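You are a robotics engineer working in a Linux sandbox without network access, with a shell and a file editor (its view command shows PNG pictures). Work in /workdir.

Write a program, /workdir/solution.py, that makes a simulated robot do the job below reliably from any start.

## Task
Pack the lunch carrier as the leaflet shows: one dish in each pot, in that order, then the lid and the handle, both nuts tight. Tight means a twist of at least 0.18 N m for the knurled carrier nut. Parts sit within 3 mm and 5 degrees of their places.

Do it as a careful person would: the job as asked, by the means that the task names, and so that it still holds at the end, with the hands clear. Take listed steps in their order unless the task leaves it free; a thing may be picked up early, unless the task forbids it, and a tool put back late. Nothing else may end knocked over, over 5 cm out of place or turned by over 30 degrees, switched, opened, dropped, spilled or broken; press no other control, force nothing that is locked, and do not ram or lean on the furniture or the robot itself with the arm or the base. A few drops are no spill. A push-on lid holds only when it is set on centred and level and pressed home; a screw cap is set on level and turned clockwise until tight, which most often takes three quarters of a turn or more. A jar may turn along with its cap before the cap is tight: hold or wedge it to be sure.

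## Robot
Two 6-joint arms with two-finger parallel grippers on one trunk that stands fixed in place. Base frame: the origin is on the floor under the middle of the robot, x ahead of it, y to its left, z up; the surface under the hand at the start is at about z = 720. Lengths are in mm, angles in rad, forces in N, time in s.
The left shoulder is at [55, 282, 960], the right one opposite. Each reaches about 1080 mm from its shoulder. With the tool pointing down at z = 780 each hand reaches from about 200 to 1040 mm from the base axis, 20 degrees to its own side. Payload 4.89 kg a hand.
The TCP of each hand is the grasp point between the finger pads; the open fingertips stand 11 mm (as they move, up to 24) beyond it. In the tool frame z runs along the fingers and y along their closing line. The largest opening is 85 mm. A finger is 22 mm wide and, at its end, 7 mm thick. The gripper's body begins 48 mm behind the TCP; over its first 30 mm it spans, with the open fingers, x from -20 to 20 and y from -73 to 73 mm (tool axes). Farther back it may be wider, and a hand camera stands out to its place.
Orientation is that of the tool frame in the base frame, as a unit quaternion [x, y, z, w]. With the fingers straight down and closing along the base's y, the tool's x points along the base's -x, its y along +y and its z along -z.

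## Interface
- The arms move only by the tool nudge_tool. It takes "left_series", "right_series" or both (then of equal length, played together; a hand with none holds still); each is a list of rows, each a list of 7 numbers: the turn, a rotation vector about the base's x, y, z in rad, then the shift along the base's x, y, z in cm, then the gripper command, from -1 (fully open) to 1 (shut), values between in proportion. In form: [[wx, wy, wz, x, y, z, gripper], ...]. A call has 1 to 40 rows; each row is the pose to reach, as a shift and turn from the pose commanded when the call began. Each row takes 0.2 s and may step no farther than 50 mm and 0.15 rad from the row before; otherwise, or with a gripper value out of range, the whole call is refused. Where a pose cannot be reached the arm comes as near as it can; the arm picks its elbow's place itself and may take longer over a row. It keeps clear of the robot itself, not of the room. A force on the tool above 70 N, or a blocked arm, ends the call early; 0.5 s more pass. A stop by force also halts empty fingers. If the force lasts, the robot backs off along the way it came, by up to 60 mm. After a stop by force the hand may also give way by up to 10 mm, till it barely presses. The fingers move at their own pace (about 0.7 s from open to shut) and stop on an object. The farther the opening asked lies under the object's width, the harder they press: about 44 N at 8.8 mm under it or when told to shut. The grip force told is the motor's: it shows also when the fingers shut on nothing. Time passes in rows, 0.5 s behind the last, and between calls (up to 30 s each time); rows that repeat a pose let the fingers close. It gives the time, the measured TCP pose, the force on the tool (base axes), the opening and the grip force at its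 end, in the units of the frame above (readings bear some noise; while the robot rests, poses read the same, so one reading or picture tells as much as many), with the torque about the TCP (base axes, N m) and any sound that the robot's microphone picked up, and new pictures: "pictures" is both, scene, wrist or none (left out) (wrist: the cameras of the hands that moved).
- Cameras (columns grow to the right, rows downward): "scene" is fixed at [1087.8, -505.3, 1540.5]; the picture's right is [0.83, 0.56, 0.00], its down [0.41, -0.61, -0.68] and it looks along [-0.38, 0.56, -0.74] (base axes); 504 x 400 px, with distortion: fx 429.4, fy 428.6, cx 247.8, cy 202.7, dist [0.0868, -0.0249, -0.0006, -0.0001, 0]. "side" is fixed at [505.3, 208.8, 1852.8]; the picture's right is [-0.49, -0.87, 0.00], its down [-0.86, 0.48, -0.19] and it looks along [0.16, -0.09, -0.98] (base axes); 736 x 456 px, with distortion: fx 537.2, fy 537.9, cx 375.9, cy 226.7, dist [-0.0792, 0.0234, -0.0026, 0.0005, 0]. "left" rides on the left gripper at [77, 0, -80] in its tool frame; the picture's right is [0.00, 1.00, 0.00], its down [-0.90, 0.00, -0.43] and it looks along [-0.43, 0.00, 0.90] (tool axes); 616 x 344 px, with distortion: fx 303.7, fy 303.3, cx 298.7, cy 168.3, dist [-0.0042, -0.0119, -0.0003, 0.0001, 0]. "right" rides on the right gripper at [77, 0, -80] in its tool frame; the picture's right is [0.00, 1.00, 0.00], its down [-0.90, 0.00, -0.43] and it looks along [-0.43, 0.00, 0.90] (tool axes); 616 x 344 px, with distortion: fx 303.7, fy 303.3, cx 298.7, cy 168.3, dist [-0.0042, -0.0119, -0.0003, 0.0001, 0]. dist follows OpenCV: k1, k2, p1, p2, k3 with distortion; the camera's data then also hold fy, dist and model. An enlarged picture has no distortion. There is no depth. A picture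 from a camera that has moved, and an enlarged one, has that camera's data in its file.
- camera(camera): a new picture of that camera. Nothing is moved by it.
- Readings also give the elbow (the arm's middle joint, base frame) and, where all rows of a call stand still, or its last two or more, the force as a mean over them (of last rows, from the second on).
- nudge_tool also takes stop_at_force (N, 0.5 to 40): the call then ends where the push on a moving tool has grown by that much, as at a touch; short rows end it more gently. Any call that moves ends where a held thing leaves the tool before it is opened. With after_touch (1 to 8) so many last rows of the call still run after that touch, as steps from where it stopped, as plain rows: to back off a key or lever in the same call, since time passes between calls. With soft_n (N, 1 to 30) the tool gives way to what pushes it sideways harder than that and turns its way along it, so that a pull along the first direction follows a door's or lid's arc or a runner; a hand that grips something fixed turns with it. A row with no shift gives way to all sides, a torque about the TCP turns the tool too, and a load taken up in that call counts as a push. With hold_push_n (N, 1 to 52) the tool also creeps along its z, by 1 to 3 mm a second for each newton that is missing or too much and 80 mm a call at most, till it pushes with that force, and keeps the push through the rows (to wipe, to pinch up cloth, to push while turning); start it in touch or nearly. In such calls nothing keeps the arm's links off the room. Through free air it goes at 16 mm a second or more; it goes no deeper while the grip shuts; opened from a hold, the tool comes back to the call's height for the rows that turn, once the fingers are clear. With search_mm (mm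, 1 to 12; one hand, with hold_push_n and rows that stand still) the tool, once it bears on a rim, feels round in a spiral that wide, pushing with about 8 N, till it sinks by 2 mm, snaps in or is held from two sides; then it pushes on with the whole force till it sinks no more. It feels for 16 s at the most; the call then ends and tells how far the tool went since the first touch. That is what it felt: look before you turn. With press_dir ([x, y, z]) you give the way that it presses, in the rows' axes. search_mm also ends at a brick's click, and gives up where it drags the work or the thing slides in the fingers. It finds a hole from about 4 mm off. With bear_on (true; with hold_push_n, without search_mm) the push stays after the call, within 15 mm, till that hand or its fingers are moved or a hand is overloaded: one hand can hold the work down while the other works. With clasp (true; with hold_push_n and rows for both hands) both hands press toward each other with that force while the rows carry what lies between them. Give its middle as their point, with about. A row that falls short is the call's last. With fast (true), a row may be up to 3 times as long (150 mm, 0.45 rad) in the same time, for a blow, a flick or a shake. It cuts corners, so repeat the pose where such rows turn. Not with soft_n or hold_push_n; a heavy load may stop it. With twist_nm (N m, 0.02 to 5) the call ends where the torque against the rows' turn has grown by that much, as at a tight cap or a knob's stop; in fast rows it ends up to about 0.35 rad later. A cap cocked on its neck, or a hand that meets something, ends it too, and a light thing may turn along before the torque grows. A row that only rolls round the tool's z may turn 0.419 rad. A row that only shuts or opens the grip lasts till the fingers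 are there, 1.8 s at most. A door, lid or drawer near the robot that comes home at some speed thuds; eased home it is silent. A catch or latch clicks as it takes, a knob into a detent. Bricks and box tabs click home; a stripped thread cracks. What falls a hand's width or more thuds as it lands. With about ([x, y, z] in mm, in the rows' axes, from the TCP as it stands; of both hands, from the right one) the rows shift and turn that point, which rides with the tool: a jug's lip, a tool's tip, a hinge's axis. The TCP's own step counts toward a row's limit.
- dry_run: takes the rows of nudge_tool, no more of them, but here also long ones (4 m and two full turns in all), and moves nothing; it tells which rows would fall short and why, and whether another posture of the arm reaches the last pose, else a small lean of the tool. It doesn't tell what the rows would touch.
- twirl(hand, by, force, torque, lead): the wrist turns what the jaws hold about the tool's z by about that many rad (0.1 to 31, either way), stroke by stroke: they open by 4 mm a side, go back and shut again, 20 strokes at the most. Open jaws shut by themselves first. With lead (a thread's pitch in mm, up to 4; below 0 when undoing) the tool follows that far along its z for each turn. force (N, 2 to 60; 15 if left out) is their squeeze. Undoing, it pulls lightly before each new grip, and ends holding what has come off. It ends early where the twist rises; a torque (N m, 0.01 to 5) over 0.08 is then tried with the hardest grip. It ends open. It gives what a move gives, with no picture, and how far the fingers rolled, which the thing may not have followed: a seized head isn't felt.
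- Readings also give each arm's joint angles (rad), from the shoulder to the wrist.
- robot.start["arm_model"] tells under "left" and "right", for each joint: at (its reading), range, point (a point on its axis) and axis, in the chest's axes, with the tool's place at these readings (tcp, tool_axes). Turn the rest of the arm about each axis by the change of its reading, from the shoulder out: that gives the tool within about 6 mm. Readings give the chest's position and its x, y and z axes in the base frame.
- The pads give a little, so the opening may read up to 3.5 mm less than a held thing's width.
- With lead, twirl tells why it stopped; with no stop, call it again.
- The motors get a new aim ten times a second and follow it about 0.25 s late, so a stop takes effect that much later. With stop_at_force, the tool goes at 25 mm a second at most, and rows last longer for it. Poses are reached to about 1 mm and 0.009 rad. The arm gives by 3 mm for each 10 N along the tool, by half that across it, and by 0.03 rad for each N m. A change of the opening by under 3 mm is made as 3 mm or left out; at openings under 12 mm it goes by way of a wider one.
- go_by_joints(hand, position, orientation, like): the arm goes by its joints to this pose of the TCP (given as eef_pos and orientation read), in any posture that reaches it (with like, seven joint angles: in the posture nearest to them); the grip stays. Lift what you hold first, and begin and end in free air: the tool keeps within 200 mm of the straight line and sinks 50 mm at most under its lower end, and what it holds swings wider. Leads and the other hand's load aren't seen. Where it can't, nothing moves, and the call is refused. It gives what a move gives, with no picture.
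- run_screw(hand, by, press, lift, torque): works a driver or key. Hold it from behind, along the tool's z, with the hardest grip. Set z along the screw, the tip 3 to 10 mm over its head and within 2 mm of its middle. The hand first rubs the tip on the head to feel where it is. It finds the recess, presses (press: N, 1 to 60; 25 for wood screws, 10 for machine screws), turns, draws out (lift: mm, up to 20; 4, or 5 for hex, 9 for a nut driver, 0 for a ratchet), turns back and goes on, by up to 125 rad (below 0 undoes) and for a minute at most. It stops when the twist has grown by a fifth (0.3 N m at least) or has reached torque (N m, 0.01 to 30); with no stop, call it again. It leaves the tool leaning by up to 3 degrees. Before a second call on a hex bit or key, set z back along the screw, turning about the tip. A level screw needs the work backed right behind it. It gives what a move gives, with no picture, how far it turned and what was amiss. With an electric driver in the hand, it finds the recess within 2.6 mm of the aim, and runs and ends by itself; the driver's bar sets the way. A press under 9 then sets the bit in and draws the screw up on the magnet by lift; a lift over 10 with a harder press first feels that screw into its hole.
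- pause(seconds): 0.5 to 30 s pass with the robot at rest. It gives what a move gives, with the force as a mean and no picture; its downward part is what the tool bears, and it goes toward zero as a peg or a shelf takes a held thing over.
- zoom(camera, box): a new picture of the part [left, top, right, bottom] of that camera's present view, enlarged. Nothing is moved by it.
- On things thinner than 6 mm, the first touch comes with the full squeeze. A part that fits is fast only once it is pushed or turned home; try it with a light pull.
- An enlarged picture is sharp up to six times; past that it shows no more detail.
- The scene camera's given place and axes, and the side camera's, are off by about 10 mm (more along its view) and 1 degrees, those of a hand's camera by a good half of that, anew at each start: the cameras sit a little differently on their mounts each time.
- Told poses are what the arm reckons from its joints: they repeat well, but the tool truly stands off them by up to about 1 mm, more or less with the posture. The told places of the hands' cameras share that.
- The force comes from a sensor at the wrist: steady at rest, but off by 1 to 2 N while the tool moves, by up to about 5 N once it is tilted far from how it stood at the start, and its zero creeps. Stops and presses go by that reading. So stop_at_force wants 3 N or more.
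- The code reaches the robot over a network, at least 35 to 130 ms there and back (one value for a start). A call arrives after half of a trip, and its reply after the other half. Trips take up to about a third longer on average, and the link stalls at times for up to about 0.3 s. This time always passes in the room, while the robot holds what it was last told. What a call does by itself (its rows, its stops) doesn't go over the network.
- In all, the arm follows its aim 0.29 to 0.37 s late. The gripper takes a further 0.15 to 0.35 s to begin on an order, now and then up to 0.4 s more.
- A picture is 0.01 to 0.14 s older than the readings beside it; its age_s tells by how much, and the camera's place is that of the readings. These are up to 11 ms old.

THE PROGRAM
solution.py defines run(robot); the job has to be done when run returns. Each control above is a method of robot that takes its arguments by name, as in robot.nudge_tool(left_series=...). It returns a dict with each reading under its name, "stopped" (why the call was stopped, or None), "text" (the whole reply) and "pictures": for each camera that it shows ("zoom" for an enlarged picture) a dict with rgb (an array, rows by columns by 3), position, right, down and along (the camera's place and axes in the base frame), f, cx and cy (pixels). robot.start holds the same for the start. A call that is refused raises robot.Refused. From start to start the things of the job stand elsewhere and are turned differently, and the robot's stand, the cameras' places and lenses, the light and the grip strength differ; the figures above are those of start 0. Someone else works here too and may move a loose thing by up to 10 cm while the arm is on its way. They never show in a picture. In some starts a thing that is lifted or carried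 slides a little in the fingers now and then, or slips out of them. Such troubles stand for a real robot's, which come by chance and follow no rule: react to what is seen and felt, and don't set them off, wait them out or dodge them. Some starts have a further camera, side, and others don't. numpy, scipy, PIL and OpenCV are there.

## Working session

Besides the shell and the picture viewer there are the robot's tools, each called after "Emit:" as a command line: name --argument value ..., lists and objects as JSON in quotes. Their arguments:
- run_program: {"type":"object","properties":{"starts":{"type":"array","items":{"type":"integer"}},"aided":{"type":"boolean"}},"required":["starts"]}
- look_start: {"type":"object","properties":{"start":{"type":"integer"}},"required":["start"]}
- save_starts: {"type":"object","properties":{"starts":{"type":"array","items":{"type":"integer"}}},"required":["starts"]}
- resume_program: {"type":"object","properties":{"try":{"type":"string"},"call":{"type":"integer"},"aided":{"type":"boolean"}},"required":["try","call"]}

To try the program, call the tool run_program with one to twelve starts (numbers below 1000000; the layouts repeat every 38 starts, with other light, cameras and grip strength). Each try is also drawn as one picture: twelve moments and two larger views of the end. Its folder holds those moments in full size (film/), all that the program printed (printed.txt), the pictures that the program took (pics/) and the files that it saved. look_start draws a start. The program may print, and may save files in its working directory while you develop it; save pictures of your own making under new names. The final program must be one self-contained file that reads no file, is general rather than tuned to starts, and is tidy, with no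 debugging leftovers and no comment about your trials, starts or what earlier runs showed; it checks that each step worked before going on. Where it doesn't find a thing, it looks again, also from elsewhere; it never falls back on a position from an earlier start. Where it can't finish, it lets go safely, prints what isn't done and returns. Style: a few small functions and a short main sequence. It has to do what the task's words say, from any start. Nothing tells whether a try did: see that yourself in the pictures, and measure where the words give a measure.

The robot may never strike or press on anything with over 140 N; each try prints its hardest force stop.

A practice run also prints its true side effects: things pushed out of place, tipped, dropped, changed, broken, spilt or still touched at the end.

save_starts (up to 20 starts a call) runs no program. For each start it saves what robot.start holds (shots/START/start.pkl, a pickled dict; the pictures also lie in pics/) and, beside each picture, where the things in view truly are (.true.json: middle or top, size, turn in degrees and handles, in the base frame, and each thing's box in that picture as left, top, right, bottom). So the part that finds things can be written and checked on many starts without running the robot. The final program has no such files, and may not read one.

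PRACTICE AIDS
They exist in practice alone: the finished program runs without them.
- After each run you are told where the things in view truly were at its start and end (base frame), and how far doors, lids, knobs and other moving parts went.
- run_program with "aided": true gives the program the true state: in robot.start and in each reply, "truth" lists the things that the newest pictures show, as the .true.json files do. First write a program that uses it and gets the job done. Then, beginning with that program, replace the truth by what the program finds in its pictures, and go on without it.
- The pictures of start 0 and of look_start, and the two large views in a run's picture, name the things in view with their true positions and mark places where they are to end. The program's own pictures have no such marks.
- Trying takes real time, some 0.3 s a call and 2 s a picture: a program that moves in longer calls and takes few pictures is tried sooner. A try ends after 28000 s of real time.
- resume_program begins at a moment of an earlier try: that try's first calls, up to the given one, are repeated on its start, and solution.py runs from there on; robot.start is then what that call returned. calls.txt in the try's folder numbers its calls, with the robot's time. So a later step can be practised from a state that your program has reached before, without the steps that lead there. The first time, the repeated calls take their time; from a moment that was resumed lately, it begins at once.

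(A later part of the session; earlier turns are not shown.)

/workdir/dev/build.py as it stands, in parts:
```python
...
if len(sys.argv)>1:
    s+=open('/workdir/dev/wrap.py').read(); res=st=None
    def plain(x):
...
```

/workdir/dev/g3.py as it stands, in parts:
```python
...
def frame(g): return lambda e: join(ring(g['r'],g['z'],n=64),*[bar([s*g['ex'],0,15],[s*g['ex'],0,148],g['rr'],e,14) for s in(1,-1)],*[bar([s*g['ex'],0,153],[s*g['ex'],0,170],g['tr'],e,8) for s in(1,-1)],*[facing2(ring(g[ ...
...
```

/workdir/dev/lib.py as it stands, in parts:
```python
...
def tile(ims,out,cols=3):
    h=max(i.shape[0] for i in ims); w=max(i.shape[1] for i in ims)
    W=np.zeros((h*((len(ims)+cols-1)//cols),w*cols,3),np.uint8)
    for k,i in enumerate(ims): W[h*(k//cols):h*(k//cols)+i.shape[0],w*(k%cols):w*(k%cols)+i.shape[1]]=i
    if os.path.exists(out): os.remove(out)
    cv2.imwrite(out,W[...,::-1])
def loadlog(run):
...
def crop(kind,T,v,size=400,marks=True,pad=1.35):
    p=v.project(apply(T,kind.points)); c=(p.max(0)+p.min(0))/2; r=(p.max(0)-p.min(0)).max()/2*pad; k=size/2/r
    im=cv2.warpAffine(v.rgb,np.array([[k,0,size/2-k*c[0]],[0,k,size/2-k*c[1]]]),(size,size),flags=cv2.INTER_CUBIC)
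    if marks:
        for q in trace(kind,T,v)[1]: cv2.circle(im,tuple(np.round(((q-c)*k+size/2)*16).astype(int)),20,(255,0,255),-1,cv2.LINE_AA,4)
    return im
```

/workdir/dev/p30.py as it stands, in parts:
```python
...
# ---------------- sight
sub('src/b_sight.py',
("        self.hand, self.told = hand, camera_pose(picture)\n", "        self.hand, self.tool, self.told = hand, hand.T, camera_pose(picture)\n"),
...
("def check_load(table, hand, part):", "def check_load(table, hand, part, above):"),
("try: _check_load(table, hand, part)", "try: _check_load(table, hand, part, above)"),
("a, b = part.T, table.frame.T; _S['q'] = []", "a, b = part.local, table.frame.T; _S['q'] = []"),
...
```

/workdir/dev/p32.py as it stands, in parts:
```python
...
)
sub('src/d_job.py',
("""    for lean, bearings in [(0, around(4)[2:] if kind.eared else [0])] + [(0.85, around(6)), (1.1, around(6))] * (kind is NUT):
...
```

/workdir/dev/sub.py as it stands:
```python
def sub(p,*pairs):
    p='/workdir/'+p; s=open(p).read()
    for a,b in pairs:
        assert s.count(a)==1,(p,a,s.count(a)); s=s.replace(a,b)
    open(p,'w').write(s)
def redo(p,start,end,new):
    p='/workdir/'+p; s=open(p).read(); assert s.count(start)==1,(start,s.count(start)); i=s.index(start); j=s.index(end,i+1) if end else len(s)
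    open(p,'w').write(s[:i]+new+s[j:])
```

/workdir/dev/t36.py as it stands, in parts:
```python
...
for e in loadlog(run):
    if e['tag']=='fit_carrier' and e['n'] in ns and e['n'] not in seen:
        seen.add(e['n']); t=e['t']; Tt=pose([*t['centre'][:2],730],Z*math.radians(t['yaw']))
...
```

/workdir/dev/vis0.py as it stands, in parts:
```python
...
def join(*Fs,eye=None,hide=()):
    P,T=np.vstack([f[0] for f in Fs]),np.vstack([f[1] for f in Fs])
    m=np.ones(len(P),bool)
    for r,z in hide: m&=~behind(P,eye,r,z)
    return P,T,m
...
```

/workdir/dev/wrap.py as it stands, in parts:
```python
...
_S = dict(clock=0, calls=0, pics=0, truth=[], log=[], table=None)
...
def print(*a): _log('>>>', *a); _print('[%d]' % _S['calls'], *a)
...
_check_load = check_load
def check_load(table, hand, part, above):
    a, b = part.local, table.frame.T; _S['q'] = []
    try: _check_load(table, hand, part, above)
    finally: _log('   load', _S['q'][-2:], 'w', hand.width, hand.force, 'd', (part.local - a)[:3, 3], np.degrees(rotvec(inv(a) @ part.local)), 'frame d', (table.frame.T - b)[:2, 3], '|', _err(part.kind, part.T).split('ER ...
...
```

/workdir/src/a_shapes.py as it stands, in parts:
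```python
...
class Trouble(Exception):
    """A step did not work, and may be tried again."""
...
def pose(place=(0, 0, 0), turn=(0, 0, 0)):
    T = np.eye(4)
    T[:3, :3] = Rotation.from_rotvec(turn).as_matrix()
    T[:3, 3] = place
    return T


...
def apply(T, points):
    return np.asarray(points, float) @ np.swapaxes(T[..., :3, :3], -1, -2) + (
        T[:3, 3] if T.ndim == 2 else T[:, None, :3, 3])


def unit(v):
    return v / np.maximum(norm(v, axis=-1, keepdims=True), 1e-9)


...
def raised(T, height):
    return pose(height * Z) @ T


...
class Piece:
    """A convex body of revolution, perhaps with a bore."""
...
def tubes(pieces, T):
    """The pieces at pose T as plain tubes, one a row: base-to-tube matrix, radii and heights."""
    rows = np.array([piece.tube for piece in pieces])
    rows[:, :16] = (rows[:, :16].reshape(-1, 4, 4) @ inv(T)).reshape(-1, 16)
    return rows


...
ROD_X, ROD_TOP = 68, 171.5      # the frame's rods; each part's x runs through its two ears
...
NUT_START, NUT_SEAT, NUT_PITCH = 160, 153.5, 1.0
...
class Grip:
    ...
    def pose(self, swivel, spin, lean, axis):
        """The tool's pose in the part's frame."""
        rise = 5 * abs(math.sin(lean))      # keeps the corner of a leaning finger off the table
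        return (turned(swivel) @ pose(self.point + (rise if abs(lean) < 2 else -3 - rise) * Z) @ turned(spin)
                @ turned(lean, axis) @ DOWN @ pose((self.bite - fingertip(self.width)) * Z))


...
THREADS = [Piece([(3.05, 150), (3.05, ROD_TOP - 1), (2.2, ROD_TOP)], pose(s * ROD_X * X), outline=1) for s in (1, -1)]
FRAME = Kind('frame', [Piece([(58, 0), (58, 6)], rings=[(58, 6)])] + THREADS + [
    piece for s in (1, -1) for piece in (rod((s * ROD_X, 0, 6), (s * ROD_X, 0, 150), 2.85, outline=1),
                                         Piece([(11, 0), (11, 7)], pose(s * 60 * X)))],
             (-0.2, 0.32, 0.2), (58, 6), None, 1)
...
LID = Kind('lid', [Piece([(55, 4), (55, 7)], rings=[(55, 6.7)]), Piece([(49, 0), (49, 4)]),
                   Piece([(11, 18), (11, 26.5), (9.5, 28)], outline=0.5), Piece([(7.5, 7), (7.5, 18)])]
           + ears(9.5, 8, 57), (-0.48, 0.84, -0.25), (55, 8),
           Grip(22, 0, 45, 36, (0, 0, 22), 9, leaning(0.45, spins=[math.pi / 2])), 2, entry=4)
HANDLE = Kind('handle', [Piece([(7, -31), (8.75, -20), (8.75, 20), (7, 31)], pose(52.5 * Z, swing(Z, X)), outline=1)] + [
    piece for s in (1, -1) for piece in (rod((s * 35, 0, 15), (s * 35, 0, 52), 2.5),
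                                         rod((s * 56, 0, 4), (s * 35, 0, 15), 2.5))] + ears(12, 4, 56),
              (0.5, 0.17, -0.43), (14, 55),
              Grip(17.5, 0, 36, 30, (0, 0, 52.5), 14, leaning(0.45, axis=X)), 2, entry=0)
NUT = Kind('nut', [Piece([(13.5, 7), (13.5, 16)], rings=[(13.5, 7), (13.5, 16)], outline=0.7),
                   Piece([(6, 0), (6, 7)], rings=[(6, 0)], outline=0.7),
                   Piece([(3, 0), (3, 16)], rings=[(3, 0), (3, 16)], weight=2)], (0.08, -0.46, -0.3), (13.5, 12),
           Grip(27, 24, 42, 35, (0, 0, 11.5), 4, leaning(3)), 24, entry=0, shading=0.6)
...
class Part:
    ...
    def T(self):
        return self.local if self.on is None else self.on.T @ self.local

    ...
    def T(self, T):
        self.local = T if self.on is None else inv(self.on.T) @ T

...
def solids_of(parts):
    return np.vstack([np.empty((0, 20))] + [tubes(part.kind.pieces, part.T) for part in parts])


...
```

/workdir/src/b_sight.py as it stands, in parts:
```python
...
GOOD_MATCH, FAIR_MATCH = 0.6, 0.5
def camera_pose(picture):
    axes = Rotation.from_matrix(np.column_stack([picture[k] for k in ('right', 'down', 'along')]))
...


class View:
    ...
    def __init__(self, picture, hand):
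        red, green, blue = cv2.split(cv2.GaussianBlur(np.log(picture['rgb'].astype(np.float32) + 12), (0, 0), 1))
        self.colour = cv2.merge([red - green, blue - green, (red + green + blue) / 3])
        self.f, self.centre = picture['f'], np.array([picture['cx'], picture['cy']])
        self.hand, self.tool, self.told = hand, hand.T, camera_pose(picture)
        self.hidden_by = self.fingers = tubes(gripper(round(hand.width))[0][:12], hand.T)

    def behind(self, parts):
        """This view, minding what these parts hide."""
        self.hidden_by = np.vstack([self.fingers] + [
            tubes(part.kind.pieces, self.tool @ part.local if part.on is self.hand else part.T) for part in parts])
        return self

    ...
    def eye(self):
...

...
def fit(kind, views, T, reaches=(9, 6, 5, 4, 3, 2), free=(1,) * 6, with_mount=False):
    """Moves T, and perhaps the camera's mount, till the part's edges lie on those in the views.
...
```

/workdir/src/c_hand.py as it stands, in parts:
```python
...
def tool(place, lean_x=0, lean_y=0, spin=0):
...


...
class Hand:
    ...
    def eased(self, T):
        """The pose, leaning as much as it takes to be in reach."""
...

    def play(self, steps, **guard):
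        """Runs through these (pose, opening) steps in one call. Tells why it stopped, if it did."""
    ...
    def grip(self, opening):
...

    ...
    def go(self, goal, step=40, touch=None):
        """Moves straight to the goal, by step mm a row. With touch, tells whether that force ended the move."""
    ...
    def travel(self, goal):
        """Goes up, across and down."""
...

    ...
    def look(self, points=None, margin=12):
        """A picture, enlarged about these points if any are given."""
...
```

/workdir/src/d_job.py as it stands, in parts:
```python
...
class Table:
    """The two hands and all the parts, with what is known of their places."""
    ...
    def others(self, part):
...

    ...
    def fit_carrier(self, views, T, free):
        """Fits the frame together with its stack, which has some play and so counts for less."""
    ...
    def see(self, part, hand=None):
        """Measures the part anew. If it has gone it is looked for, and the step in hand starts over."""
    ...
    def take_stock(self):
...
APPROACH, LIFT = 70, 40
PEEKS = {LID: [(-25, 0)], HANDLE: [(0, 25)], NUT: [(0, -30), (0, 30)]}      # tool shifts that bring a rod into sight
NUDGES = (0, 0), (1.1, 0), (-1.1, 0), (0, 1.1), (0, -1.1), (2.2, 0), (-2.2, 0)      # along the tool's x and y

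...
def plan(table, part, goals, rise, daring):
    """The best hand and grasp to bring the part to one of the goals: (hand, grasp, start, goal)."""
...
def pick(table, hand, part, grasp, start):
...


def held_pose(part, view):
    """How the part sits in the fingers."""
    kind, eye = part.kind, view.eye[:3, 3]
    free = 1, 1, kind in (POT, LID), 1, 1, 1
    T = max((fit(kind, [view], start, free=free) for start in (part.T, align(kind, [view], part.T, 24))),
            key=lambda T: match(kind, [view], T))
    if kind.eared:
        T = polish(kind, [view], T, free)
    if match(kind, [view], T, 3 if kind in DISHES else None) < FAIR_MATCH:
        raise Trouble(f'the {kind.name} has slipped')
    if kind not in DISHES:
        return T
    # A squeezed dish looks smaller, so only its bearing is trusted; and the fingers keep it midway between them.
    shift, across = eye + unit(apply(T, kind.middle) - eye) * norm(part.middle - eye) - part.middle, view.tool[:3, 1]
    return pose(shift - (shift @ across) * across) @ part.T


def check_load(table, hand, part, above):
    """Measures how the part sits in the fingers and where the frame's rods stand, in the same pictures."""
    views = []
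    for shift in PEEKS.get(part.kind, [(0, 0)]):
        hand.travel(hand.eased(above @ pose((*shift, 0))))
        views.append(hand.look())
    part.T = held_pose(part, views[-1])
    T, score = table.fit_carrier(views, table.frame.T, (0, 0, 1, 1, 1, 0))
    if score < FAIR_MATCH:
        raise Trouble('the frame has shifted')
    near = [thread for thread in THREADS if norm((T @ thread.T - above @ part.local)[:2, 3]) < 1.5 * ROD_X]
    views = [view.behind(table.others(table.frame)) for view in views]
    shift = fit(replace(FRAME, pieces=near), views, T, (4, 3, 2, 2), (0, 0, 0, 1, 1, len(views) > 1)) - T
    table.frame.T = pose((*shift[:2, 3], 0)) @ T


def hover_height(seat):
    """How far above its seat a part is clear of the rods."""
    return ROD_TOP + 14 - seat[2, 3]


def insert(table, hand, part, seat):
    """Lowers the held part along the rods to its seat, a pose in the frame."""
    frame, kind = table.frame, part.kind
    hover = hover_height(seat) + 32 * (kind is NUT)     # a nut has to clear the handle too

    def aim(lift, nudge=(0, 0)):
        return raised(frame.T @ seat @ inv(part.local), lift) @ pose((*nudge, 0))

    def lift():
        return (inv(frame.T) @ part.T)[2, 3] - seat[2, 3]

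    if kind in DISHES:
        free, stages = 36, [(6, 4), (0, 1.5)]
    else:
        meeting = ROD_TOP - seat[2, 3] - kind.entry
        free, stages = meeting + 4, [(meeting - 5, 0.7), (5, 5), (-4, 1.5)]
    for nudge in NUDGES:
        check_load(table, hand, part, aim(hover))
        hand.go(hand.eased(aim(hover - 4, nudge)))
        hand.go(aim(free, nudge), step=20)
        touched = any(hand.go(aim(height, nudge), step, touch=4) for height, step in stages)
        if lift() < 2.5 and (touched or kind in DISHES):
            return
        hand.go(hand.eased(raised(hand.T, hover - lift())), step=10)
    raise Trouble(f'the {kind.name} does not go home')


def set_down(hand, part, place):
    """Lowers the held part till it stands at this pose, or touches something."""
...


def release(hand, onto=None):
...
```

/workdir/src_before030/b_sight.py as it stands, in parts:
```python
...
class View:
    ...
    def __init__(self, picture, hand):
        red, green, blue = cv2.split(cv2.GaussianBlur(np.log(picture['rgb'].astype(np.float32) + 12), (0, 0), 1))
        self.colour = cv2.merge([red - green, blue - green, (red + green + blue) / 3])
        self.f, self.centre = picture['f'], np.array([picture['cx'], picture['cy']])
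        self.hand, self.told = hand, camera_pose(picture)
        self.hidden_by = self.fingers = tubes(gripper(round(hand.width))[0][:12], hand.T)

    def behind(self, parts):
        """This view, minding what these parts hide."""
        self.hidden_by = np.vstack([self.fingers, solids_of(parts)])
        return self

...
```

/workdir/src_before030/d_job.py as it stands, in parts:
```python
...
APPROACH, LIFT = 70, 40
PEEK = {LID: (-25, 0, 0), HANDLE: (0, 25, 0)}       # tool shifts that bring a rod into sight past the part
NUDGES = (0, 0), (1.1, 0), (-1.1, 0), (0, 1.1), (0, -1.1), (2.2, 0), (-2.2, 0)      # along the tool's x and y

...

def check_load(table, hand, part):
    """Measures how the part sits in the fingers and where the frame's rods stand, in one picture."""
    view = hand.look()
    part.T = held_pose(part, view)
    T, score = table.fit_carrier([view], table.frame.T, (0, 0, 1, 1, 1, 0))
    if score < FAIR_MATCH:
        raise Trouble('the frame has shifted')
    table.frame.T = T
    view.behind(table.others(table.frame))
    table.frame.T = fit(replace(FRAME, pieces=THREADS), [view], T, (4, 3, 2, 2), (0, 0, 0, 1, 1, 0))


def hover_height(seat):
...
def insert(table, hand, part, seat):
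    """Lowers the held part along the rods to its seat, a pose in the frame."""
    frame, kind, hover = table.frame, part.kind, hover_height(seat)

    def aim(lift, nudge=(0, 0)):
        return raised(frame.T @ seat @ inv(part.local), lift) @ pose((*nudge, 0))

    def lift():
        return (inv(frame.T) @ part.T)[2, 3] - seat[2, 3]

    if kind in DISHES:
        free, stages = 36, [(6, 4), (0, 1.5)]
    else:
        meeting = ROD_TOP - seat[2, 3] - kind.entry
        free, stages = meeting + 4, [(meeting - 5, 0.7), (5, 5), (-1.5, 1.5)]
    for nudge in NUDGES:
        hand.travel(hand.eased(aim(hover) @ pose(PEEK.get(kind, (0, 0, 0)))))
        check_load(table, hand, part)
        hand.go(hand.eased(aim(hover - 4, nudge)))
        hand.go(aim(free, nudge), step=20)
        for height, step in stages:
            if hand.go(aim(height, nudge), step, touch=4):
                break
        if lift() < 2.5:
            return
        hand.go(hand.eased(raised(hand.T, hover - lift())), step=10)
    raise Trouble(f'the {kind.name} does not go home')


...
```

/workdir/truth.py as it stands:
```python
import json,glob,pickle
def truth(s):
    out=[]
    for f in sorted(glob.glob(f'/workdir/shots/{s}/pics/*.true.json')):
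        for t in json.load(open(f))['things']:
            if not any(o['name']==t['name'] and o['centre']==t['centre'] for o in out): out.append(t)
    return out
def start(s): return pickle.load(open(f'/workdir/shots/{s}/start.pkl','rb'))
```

View /workdir/o36.png

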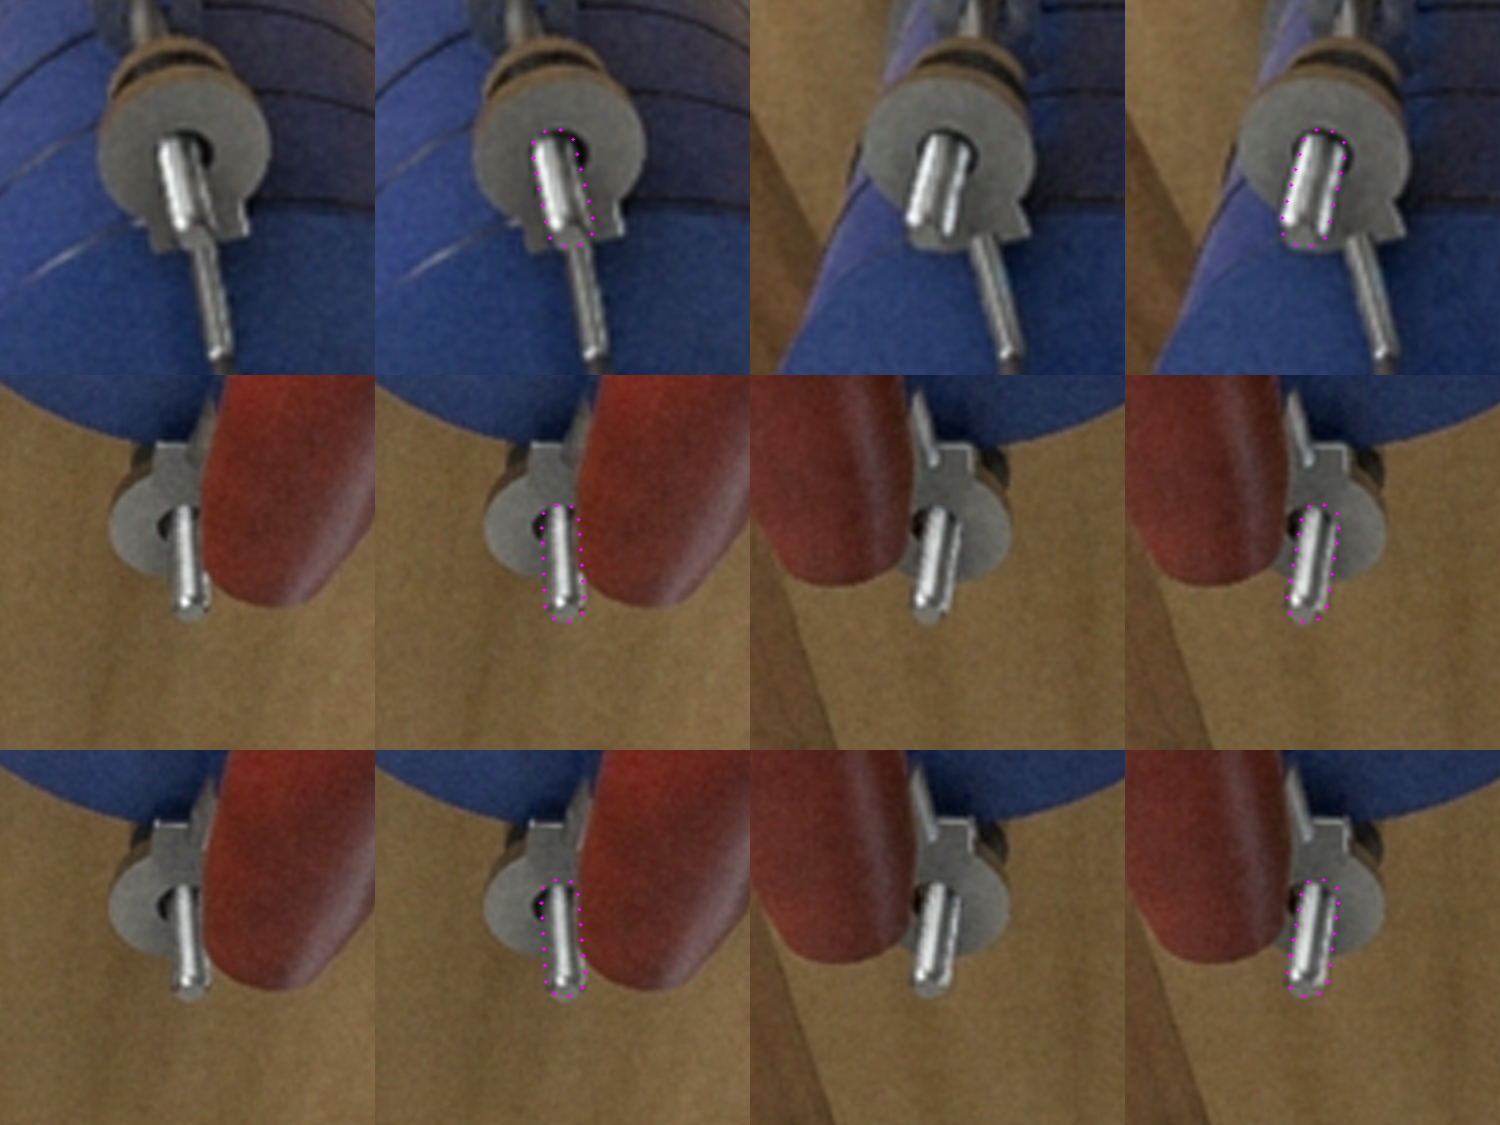

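```bash
cd /workdir; cat > dev/t37.py <<'EOF'
from lib import *
EAR=lambda s:Piece([(12,150),(12,154)],pose(s*ROD_X*X),bore=4,rings=[(12,154)])
for run in ('030_start71','030_start73'):
    log=loadlog(run); nuts={e['n']:e for e in log if e['tag']=='held_pose' and e['K'] is NUT}
    for e in log:
        if e['tag']!='fit_carrier' or e['n'] not in nuts: continue
        n=nuts[e['n']]; t=e['t']; Tt=pose([*t['centre'][:2],730],Z*math.radians(t['yaw'])); vs=e['get'](); T=e['T']; H=vs[0].hand.T
        i=int(np.argmin([norm((T@th.T-H)[:2,3]) for th in THREADS])); th=THREADS[i]; s=(1,-1)[i]
        true=min((apply(Tt,(k*68,0,171.5)) for k in (1,-1)),key=lambda p:norm(p-apply(T,(s*68,0,171.5))))
        for v in vs: v.hidden_by=np.vstack([v.hidden_by,tubes(HANDLE.pieces,T@pose(150*Z))])
        ray=unit((true-(vs[0].eye[:3,3]+vs[1].eye[:3,3])/2)*[1,1,0]); B=np.column_stack([ray,np.cross(Z,ray),Z])
        ne=(apply(n['T'],NUT.middle)-n['t']['centre'])@B
        out=[(apply(T,(s*68,0,171.5))-true)@B]
        for k,free in ((replace(FRAME,pieces=[th]),(0,0,0,1,1,1)),(replace(FRAME,pieces=[th]),(0,0,0,1,1,0)),(replace(FRAME,pieces=[EAR(s)]),(0,0,0,1,1,1))):
            U=fit(k,vs,T,(4,3,2,2) if k.pieces[0] is th else (6,4,3,2,2),free); out.append((apply(U,(s*68,0,171.5))-true)@B)
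        print(run[-2:],e['n'],'nut',ne.round(1),'carrier',out[0].round(1),'thr',out[1].round(1),'thr zfix',out[2].round(1)[:2],'ear',out[3].round(1))
EOF
python dev/t37.py; grep "see corn" runs/030_start71/log.txt | cut -c1-150;  sed -n '/^\[ 23[0-9]/p;/^\[ 24[0-3]/p' runs/030_start71/log.txt | cut -c1-150
```

```text
71 638 nut [ 0.8 -0.6 -0.9] carrier [-1.7  1.1  0.7] thr [-1.8  1.   2. ] thr zfix [-1.4  1. ] ear [-2.6  1.5  0.4]
71 646 nut [-0.1 -0.5 -0.7] carrier [-1.7  0.9  0.7] thr [-2.8  1.   3.6] thr zfix [-2.2  0.9] ear [-3.3  1.5  1.5]
71 654 nut [ 0.4 -0.5 -0.9] carrier [-1.9  1.   0.7] thr [-2.4  1.   2.2] thr zfix [-2.3  1. ] ear [-3.4  1.5  0.6]
71 662 nut [-0.2  0.1 -0.7] carrier [-1.8  1.1  0.7] thr [-2.3  1.1  2. ] thr zfix [-2.2  1.1] ear [-3.5  1.5  0.7]
71 670 nut [-0.3 -0.9 -0.3] carrier [-1.9  1.   0.7] thr [-2.7  1.1  2.7] thr zfix [-2.1  0.9] ear [-3.   1.5  0.8]
71 678 nut [-0.2 -0.3  0. ] carrier [-2.   1.3  0.7] thr [-2.   1.2  0.7] thr zfix [-2.   1.2] ear [-2.9  1.9 -0.9]
71 686 nut [-0.4 -0.4 -0.7] carrier [-1.7  1.1  0.7] thr [-2.   1.1  1.3] thr zfix [-1.8  1. ] ear [-2.8  1.7 -0.7]
71 727 nut [-2.3  0.3  1.4] carrier [-0.2  0.3  0.3] thr [-3.7  1.   3.6] thr zfix [-1.1  0.6] ear [-2.2 -0.6  0.6]
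71 737 nut [-1.8  0.3  1.2] carrier [-0.9  0.8  0.3] thr [-3.5  1.2  2.8] thr zfix [-2.2  1.1] ear [-1.9 -0.5  0.5]
71 747 nut [-2.4  0.1  1.4] carrier [-0.5  0.8  0.3] thr [-3.2  1.2  2.9] thr zfix [-0.4  0.7] ear [-1.4 -0.6 -0. ]
71 757 nut [-1.9  0.1  1.3] carrier [-0.5  0.5  0.3] thr [-4.7  1.2  4.6] thr zfix [-0.1  0.2] ear [-3.6 -0.5  2.3]
71 767 nut [-1.8 -0.   1.4] carrier [-1.6  0.7  0.3] thr [-4.3  1.1  3.6] thr zfix [-2.5  1. ] ear [-2.9 -0.6  1.8]
71 777 nut [-1.9  0.3  1.4] carrier [-0.5  0.7  0.3] thr [-3.8  1.2  3.9] thr zfix [-0.7  0.7] ear [-2.5 -0.4  1.4]
71 787 nut [-2.2  0.1  1.3] carrier [-0.4  0.6  0.3] thr [-3.8  1.3  3.6] thr zfix [-0.3  0.5] ear [-3.1 -0.4  1.6]
71 834 nut [-1.9 -0.5  1. ] carrier [ 0.1  0.1 -0.5] thr [ 1.9 -0.2 -2. ] thr zfix [0.4 0. ] ear [-3.8 -0.5  2.2]
71 844 nut [-2.  -0.1  0.8] carrier [ 0.5  0.6 -0.5] thr [-3.1  1.2  3.2] thr zfix [0.5 0.5] ear [-1.9 -0.4  0.5]
71 854 nut [-2.7  0.6  1. ] carrier [-0.1  0.7 -0.5] thr [-3.2  1.3  3. ] thr zfix [-0.8  0.9] ear [-1.2 -0.5 -0.5]
73 663 nut [-1.9  0.2  1.2] carrier [0.2 1.  0.9] thr [-0.6  0.9  1.7] thr zfix [0.1 1. ] ear [1.4 0.9 0.7]
73 672 nut [-1.8  0.1  1.6] carrier [0.1 1.1 0.9] thr [-0.8  0.9  1.9] thr zfix [-0.1  1.1] ear [1.1 1.  0.9]
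73 713 nut [-0.8  0.7  1.2] carrier [1.  0.9 0.2] thr [0.1 0.9 1.7] thr zfix [0.8 0.9] ear [0.7 0.1 1.5]
73 724 nut [-0.7  0.5  0.7] carrier [0.9 1.  0.2] thr [0.1 1.  1.6] thr zfix [0.3 0.9] ear [0.9 0.2 1.1]
[  90   136 p39]  see corn cake right match 0.96 [ 901.1 -184.4  730.1] yaw 59.1 tilt 28.4 ERR [ 1.6 -0.4  1.2] yaw 0.0 tilt 5.4 0.6s
[ 169   254 p64]  see corn cake right match 0.98 [ 901.  -184.4  730.4] yaw -22.3 tilt 28.2 ERR [ 1.5 -0.3  1.5] yaw 0.0 tilt 5.2 0.0s
[ 173   259 p65]  see corn cake right match 0.98 [ 901.  -184.5  730.5] yaw -25.6 tilt 28.2 ERR [ 1.4 -0.4  1.6] yaw 0.0 tilt 5.2 0.1s
[ 200   301 p69]  see corn cake right match 0.93 [744.6  10.2 729.9] yaw 49.4 tilt 0.0 ERR [-0.4 -0.8  1.4] yaw 0.0 tilt 0.0 0.0s
[ 209   318 p73]  see corn cake left match 0.89 [744.9  10.6 728.8] yaw 54.7 tilt 0.0 ERR [-0.1 -0.4  0.3] yaw 0.0 tilt 0.0 0.0s
[ 213   324 p74]  see corn cake left match 0.90 [744.8  10.7 729.2] yaw 56.6 tilt 0.0 ERR [-0.2 -0.3  0.7] yaw 0.0 tilt 0.0 0.1s
[ 243   369 p79]  see corn cake left match 0.98 [807.6  92.6 740.5] yaw -35.6 tilt 0.0 ERR [ 0.6 -0.4  0. ] yaw 0.0 tilt 0.0 0.0s
[ 251   378 p83]  see corn cake left match 0.99 [807.5  92.7 740.7] yaw -31.7 tilt 0.0 ERR [ 0.5 -0.3  0.2] yaw 0.0 tilt 0.0 0.0s
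[ 255   384 p84]  see corn cake left match 0.99 [807.3  92.5 741.2] yaw -31.2 tilt 0.0 ERR [ 0.3 -0.5  0.7] yaw 0.0 tilt 0.0 0.0s
[ 283   425 p89]  see corn cake left match 0.99 [805.9  93.6 741.3] yaw 22.6 tilt 0.0 ERR [-0.1 -0.4  0.8] yaw 0.0 tilt 0.0 0.0s
[ 231   354 p75]    release corn cake [ 0.22 -0.46 12.  ] gf 1.5
[ 239   366 p77]  see pot left match 0.92 [804.7  93.  735.6] yaw 90.3 tilt 0.0 ERR [-0.3 -0.  -0.7] yaw 0.3 tilt 0.0 0.1s
[ 239   366 p77]    carrier 0.85 [805.   92.8 729.8] yaw 90.0 tilt 0.0 ERR [-0.  -0.2 -0.5] yaw -0.0 tilt 0.0
[ 243   369 p79]  see corn cake left match 0.98 [807.6  92.6 740.5] yaw -35.6 tilt 0.0 ERR [ 0.6 -0.4  0. ] yaw 0.0 tilt 0.0 0.0s
[ 243   369 p79] PLAN corn cake 1 ('left', array([-0.  , -0.  , -0.52]), array([0.  , 0.  , 0.52])) 1.7s
```

```bash
cd /workdir; python - <<'EOF'
import re,glob,numpy as np
for f in sorted(glob.glob('runs/0[23]0_*/log.txt')):
    out=[]; side=''
    for l in open(f):
        m=re.search(r'see (\w+) (left|right)',l)
        if m: side=m.group(2)[0]
        if '   carrier' in l or 'see frame' in l:
            m=re.search(r'\[\s*(\S+)\s+(\S+)\s+(\S+)\s*\] yaw.*ERR \[(.*?)\] yaw (\S+)',l[18:])
            if m: out.append('%s%.1f/%s'%(side,float(m.group(3))-730,m.group(5)))
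    print(f[5:17],' '.join(out[:26]))
EOF
sed -n '/^\[ 3[7-9][0-9]/p' runs/030_start73/log.txt | cut -c1-150
```

```text
020_start120 r1.4/0.1
020_start122 l-1.2/0.3 l-0.9/0.5 l-1.1/0.4 r0.4/0.1 r-0.7/0.1
020_start130 l18.0/-65.6 l21.6/57.4 l21.1/-64.9 l18.0/-56.8 l0.1/0.3 l0.2/0.2 l0.4/0.3 l0.8/0.2 l0.4/0.2 l0.3/0.3 l0.1/0.2 l1.1/0.2 l0.8/0.3 l0.9/0.2 l1.0/0.1 l0.7/0.2 l1.0/0.2 l0.3/0.1 r0.8/0.1 r0.7/0.1 l1.0/0.1 l0.3/0.2 l0.4/0.2 l0.6/0.2 l0.5/0.2 l-0.2/0.1
020_start132 
020_start133 r0.5/0.1 l-0.7/0.2 l-1.2/0.2 r0.3/0.1 r-0.2/0.2 r0.3/0.1 r0.0/0.2 r-0.2/0.1 r-0.2/-0.2 r0.1/-0.2 r0.0/-0.0 l-0.5/0.1 l-1.1/-0.1 r-0.2/-0.1 r0.0/-0.1 l-0.9/0.0 l-0.7/-0.1 r0.3/-0.1 r0.1/-0.1 r0.2/-0.1 r-0.1/-0.2 r-0.5/-0.2 r-0.7/0.2 r-0.7/-0.2 r-0.7/-0.1 r-0.4/-0.8
020_start135 r-0.4/0.5 l0.1/0.0 l-0.5/-0.2 r-0.8/0.2 r-0.1/0.2 l-0.7/-0.3 l-0.4/-0.2 r-0.2/0.1 r-0.1/0.2 l-0.6/-0.1 l-0.3/-0.3 r0.1/0.1 r0.4/0.2 l0.0/-0.3 l-0.2/-0.4 r0.2/-0.2 r-0.5/-0.1 r0.2/-0.2 r-0.2/-0.1 r-0.2/-0.1 r-0.6/0.0 r-0.5/0.1 r-0.2/-0.1 r-0.5/-0.0 l-0.7/-0.2 l-0.7/-0.2
020_start138 l-0.2/0.4 l0.1/0.4 l-0.5/0.6 r0.1/0.2 r0.0/0.2 l0.0/0.6 l-0.7/0.7 r-0.5/0.2 r-0.5/0.3 l-0.9/0.7 l-0.5/-0.3 r-0.3/-0.7 r0.0/-0.7 l0.0/-0.3 l-0.3/-0.1 r0.1/-0.4 r0.2/-0.5 l-0.5/-0.0 l-0.3/0.3 l-0.7/0.2 l-0.6/0.2 l-0.4/0.2 l-1.3/0.3 l-1.3/0.2 r-0.6/-0.1 r-0.5/0.0
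020_start139 l-0.9/0.5 l-0.5/0.5 l-0.4/0.4 r-0.6/0.5 r-1.1/0.4 l-0.6/0.5 l-0.7/0.6 l-0.5/0.6 l-0.6/0.5 l-0.6/0.6 l-0.5/0.4 l-0.3/0.5 l-0.7/0.5 l-0.4/0.6 l-0.6/0.6 l-0.4/0.4 l-0.9/0.6
020_start145 l-0.1/0.2 l0.0/0.1 l-0.1/0.2 l0.1/0.2 l0.1/0.1 l-0.1/0.2 r-0.7/0.2 r-0.8/0.2 l0.0/0.2 l0.1/0.2 r-0.9/0.2 l0.3/0.2 r-0.2/0.3 l0.2/0.2 r-0.5/0.3 l0.1/0.2 r-0.6/0.3 l-0.1/0.1 r-0.7/0.2 l0.2/0.2 r-0.7/0.2 l0.0/0.1 r-0.5/0.3 l0.0/0.2 r-0.4/0.3 l0.1/0.2
020_start146 r-0.4/0.6 l-0.2/0.3 l-0.3/0.4 r-0.4/0.6 r-0.2/0.6 r0.3/0.5 r-0.2/0.6 l-0.2/0.3 l-0.2/0.4 r0.1/0.5 r-0.7/0.6 l-0.4/0.5 l-0.4/0.5 r-0.2/0.6 r-0.2/0.7 l-0.3/0.4 l-0.6/0.1 r-0.4/0.2 r-0.3/0.3 r-0.5/0.3 r-0.2/0.3 l-0.5/0.2 l-0.6/0.2 r-1.1/0.3 r-0.7/0.3 r-1.0/0.2
020_start147 l16.4/39.9 l17.9/75.0 l0.2/0.1 l0.1/0.1 l-0.3/0.0 l-0.2/0.1 l-0.1/0.0 l0.0/0.0 l0.6/0.0 l0.2/-0.0 l0.1/0.1 l0.4/0.1 l0.2/0.0 l0.3/0.0 l0.6/0.1 l0.3/-0.0 l0.6/0.0 l0.4/0.1 l0.2/-0.0
020_start149 l0.0/-0.1 l0.2/0.0 l0.2/-0.2 r-0.4/-0.3 r-0.7/-0.4 l-0.2/-0.2 l0.9/-0.1 r0.1/-0.2 l0.5/-0.1 r0.2/-0.2 l0.1/-0.1 r0.5/-0.2 l0.6/-0.1 r0.3/-0.2 l0.6/-0.1 r0.6/-0.2 l0.7/0.0 r0.1/-0.2 l0.7/-0.1 r0.6/-0.2 l0.6/-0.1 r0.6/-0.2 l1.0/-0.1 r0.4/-0.2 l0.5/-0.1 r0.2/-0.2
030_start71/ l0.2/-0.2 l-0.3/-0.2 l-0.3/-0.1 l-0.1/-0.2 l0.2/-0.0 r0.8/0.3 l0.0/-0.0 l-0.2/-0.0 l-0.1/-0.1 l-0.2/-0.1 l0.0/-0.2 l-0.8/0.2 r0.7/0.4 r1.2/0.4 l0.2/0.0 l-0.3/-0.0 l-0.3/0.1 l-0.8/-0.0 l-0.5/-0.0 l-0.4/-0.7 r0.7/-0.1 r0.4/-0.2 l-0.9/-0.5 l-0.6/-0.7 l0.2/-0.6 l-0.1/-0.6
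030_start73/ l19.2/54.4 l-5.4/-79.5 l1.6/-0.3 l2.4/-0.5 l1.9/0.1 r0.1/0.4 r-0.8/0.4 l0.9/0.1 l1.3/0.4 r0.3/0.4 r0.6/0.5 l1.4/0.3 l2.1/0.2 r1.3/0.4 r1.1/0.4 l3.1/0.4 l2.1/0.3 l2.9/0.4 l1.2/0.3 r0.9/0.3 r0.7/0.2 l1.8/0.4 l1.6/0.3 l1.4/0.2 l0.5/0.2 l0.9/0.1
[ 371   580 p112]    stop left stopped in row 5 (left hand): the held thing left the tool;  [619.2, 445.6, 816.4] [-0.5, 0.5, 0.1] 0.0 []
[ 371   580 p112] >>> Trying again: the pot slipped out of the fingers.
[ 379   592 p114]  see pot left match 0.87 [842.   44.6 805.1] yaw 91.5 tilt 0.0 ERR [1.  0.6 0.8] yaw -0.5 tilt 0.0 0.1s
[ 379   592 p114]    carrier 0.78 [841.1  44.6 732.1] yaw -88.7 tilt 0.0 ERR [1.1 0.6 1.8] yaw 0.3 tilt 0.0
[ 383   597 p116]  see pot left match 0.81 [656.7 468.5 731. ] yaw 114.4 tilt 0.0 ERR [ 1.7 -0.5  0.7] yaw -0.6 tilt 0.0 0.6s
[ 383   597 p116] PLAN pot 1 ('left', array([ 0.27,  0.12, -1.15]), array([ 0.3 ,  0.01, -1.55])) 0.1s
[ 387   603 p118]  see pot left match 0.90 [842.1  44.6 805.9] yaw 91.5 tilt 0.0 ERR [1.1 0.6 1.6] yaw -0.5 tilt 0.0 0.1s
[ 387   603 p118]    carrier 0.77 [841.2  44.6 732.9] yaw -88.6 tilt 0.0 ERR [1.2 0.6 2.7] yaw 0.4 tilt 0.0
[ 391   608 p120]  see pot left match 0.80 [656.8 468.5 730.9] yaw 114.4 tilt 0.0 ERR [ 1.8 -0.5  0.6] yaw -0.6 tilt 0.0 0.1s
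[ 395   614 p121]  see pot left match 0.81 [656.5 468.4 730.9] yaw 114.5 tilt 0.0 ERR [ 1.5 -0.6  0.6] yaw -0.5 tilt 0.0 0.2s
```

```bash
cd /workdir; cat > dev/t38.py <<'EOF'
from lib import *
ims=[]
for run,ns in (('030_start71',(638,727,834)),('030_start73',(663,713))):
    seen=set()
    for e in loadlog(run)[::-1]:
        if e['tag']=='held_pose' and e['n'] in ns and e['n'] not in seen:
            seen.add(e['n']); v=e['get']()[0]; v.hidden_by=v.fingers; ims.append(crop(NUT,e['T'],v,300,pad=1.3))
tile(ims,'/workdir/o38.png',5)
EOF
python dev/t38.py
```

```text
(no output)
```

View /workdir/o38.png

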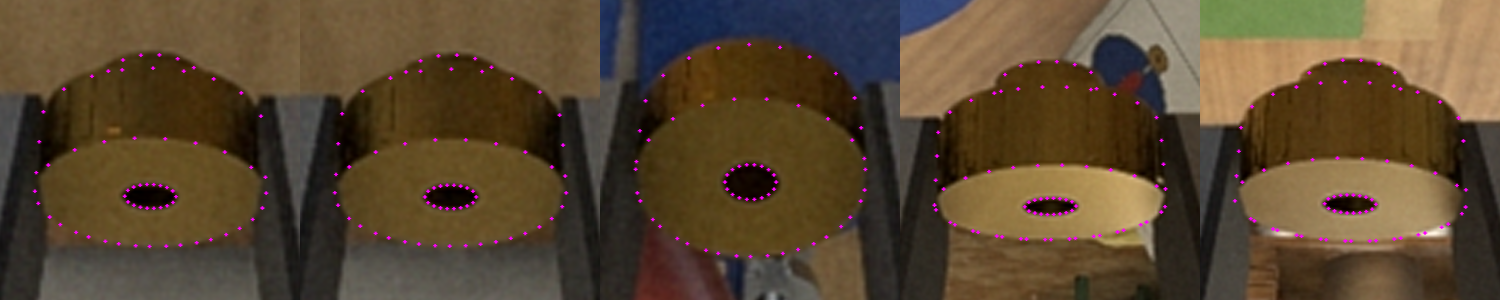

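```bash
cd /workdir; cat > dev/p33.py <<'EOF'
from sub import *
sub('src/b_sight.py',
("        self.hand, self.tool, self.told = hand, hand.T, camera_pose(picture)\n","        self.hand, self.told = hand, camera_pose(picture)\n"),
("""        self.hidden_by = np.vstack([self.fingers] + [
            tubes(part.kind.pieces, self.tool @ part.local if part.on is self.hand else part.T) for part in parts])
""","""        self.hidden_by = np.vstack([self.fingers, solids_of(parts)])
"""))
sub('src/d_job.py',
("PEEKS = {LID: [(-25, 0)], HANDLE: [(0, 25)], NUT: [(0, -30), (0, 30)]}      # tool shifts that bring a rod into sight\n",
 "PEEK = {LID: (-25, 0, 0), HANDLE: (0, 25, 0)}       # tool shifts that bring a rod into sight past the part\n"),
("    shift, across = eye + unit(apply(T, kind.middle) - eye) * norm(part.middle - eye) - part.middle, view.tool[:3, 1]\n",
 "    shift, across = eye + unit(apply(T, kind.middle) - eye) * norm(part.middle - eye) - part.middle, part.on.T[:3, 1]\n"),
("        check_load(table, hand, part, aim(hover))\n","        hand.travel(hand.eased(aim(hover) @ pose(PEEK.get(kind, (0, 0, 0)))))\n        check_load(table, hand, part)\n"),
("# a nut has to clear the handle too","# from nearer, a nut would hide its rod"),
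)
redo('src/d_job.py', "def check_load(", "def hover_height(", '''def check_load(table, hand, part):
    """Measures how the part sits in the fingers and where the frame's rods stand, in one picture."""
    view, sideways = hand.look(), (0, 0, 0, 1, 1, 0)
    part.T = held_pose(part, view)
    T, score = table.fit_carrier([view], table.frame.T, sideways)
    if score < FAIR_MATCH:
        raise Trouble('the frame has shifted')
    view.behind(table.others(table.frame))
    table.frame.T = fit(replace(FRAME, pieces=THREADS), [view], T, (4, 3, 2, 2), sideways)


''')
sub('dev/wrap.py',
("def check_load(table, hand, part, above):", "def check_load(table, hand, part):"),
("try: _check_load(table, hand, part, above)", "try: _check_load(table, hand, part)"))
EOF
PYTHONPATH=dev python dev/p33.py
cat > dev/x6.py <<'EOF'
def _run(robot):
    table = Table(robot); table.take_stock(); frame = table.frame
    def truth(): return ' '.join('%s %s %.0f/%.0f' % (t['name'][-5:], t['centre'], t['yaw'], t['tilt']) for t in _S['truth'] if t['name'].endswith(('frame', 'nut')) and t['centre'][2] > 800)
    left = math.copysign(1, frame.T[1, 0])
    for nut, side, squeeze in zip(table.nuts[::-1], (left, -left), (0, 24)):
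        NUT.grip.squeeze = squeeze
        seat = pose((side * ROD_X, 0, NUT_START)); table.see(frame)
        hand, grasp, start, end = plan(table, nut, [frame.T @ seat], hover_height(seat), 0); seat = inv(frame.T) @ end
        pick(table, hand, nut, grasp, start); hover = hover_height(seat) + 32
        def aim(lift, d=(0, 0)): return pose((*d, lift)) @ frame.T @ seat @ inv(nut.local)
        def where(): return ((nut.T - frame.T @ seat)[:3, 3]).round(1)
        for d in ((2.5, 0), (0, -2.5), (-2, 2), (1.5, 2.5)):
            hand.travel(hand.eased(aim(hover))); check_load(table, hand, nut); print('truth', truth())
            hand.go(aim(15.5, d), step=20)
            touched = hand.go(aim(6.5, d), 0.7, touch=4); print('offset', d, touched, where())
            if touched:
                t0 = _S['clock']
                stopped = hand.play([(hand.T, hand.opening)] * 3, hold_push_n=5, search_mm=4.5, press_dir=[0, 0, -1])
                print('search', stopped, where(), '%.1f s' % (_S['clock'] - t0), _S['last'][hand.side + '_wrist_force'], [l for l in _S['last']['text'].split('\n') if not l.startswith(('left_', 'right_', 'chest', 'clock'))])
            print('down', hand.go(raised(hand.T, -4 - where()[2]), 1.5, touch=4), where())
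            if hand.go(raised(hand.T, 20 - where()[2]), 3, touch=8): print('stuck', where()); break
        else:
            hand.travel(hand.eased(aim(hover))); check_load(table, hand, nut); print('truth', truth())
            set_down(hand, nut, nut.home)
        release(hand)
EOF
python dev/build.py dev 030_start71 612 dev/x6.py; sed -n 610,615p runs/030_start71/calls.txt | cut -c1-150
```

```text
1456 lines
610 932.2 s zoom
611 934.1 s nudge_tool
612 934.1 s zoom
613 935.3 s nudge_tool
614 935.4 s zoom
615 937.3 s nudge_tool
```

Emit:
resume_program --try "030_start71" --call 613 --aided true

```text
start 71: the program ran to its end; ended at 1051 s after 63 calls; force stops 0; side effects: none; picture: runs/031_start71/film.png
truly, at the start (base frame, mm): lunch carrier frame middle [805.0, 93.0, 816.0], turned -90.0 degrees; carrier pot middle [858.0, 295.0, 749.0], turned 37.0 degrees; thick corn cake middle [905.0, -184.0, 739.0], turned 129.0 degrees; carrier pot middle [683.0, 268.0, 749.0], turned -90.0 degrees; pork patty middle [807.0, -204.0, 745.0], turned -73.0 degrees; carrier pot middle [856.0, 498.0, 749.0], turned -179.0 degrees; green sauce tub middle [598.0, -202.0, 737.0], turned 40.0 degrees; carrier pot middle [645.0, 458.0, 749.0], turned -58.0 degrees; little caramel flan middle [668.0, -289.0, 744.0], turned 10.0 degrees; carrier lid middle [683.0, -72.0, 744.0], turned -90.0 degrees; carrier handle middle [670.0, 93.0, 760.0], turned -90.0 degrees; knurled carrier nut middle [862.0, -66.0, 738.0], turned 47.0 degrees; knurled carrier nut middle [918.0, -92.0, 728.0], turned -179.0 degrees; lunch board middle [755.0, 93.0, 725.0], turned -90.0 degrees; green serving mat middle [755.0, -252.0, 732.0], turned -90.0 degrees
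truly, at the end (base frame, mm): lunch carrier frame middle [805.0, 93.0, 816.0], turned -91.0 degrees; carrier pot middle [804.0, 93.0, 755.0], turned 90.0 degrees; thick corn cake middle [805.0, 94.0, 752.0], turned 147.0 degrees; carrier pot middle [804.0, 93.0, 789.0], turned -90.0 degrees; pork patty middle [805.0, 92.0, 787.0], turned -28.0 degrees; carrier pot middle [804.0, 93.0, 857.0], turned 89.0 degrees; green sauce tub middle [805.0, 93.0, 821.0], turned 68.0 degrees; carrier pot middle [804.0, 93.0, 823.0], turned -90.0 degrees; little caramel flan middle [804.0, 91.0, 854.0], turned 9.0 degrees; carrier lid middle [804.0, 94.0, 886.0], turned -90.0 degrees; carrier handle middle [804.0, 92.0, 910.0], turned -91.0 degrees; knurled carrier nut middle [805.0, 161.0, 898.0], turned 135.0 degrees; knurled carrier nut middle [804.0, 25.0, 898.0], turned -105.0 degrees; lunch board middle [755.0, 93.0, 725.0], turned -90.0 degrees; lunch carrier leaflet middle [1122.0, 103.0, 853.0], turned -93.0 degrees; green serving mat middle [755.0, -252.0, 732.0], turned -90.0 degrees
[21] truth frame [805.0, 93.0, 816.0] -90/0 r nut [805.0, 160.0, 953.0] 135/4
[23] offset (2.5, 0) True [ 2.1  0.1 13.7]
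[24] search stopped in row 3 (right hand): it sank and bears again, or is held from two sides; the commanded pose is now the measured one [-0.3 -3.   0.8] 7.5 s [0.0, -1.0, 0.6] ["right joints allow a turn about the tool's z of: [4.014, -1.92]", 'the right tool went since the first touch: [-2.3, -3.3, -12.9]', 'stopped in row 3 (right hand): it sank and bears again, or is held from two sides; the commanded pose is now the measured one']
[25] down True [-0.3 -3.   0.8]
[26] stuck [-0.3 -3.   0.9]
[52] truth frame [805.0, 93.0, 816.0] -91/0 r nut [805.0, 161.0, 898.0] 135/0 r nut [803.0, 26.0, 955.0] -105/0
[54] offset (2.5, 0) True [ 2.5  0.5 12.2]
[55] search stopped in row 3 (right hand): it sank and bears again, or is held from two sides; the commanded pose is now the measured one [ 0.5  0.  -1. ] 4.8 s [0.5, 0.3, 0.0] ["right joints allow a turn about the tool's z of: [4.014, -2.094]", 'the right tool went since the first touch: [-2.0, -0.7, -13.1]', 'stopped in row 3 (right hand): it sank and bears again, or is held from two sides; the commanded pose is now the measured one']
[56] down True [ 0.5 -0.  -0.9]
[57] stuck [ 0.4 -0.1 -1.1]
[61] END 1051 s
```

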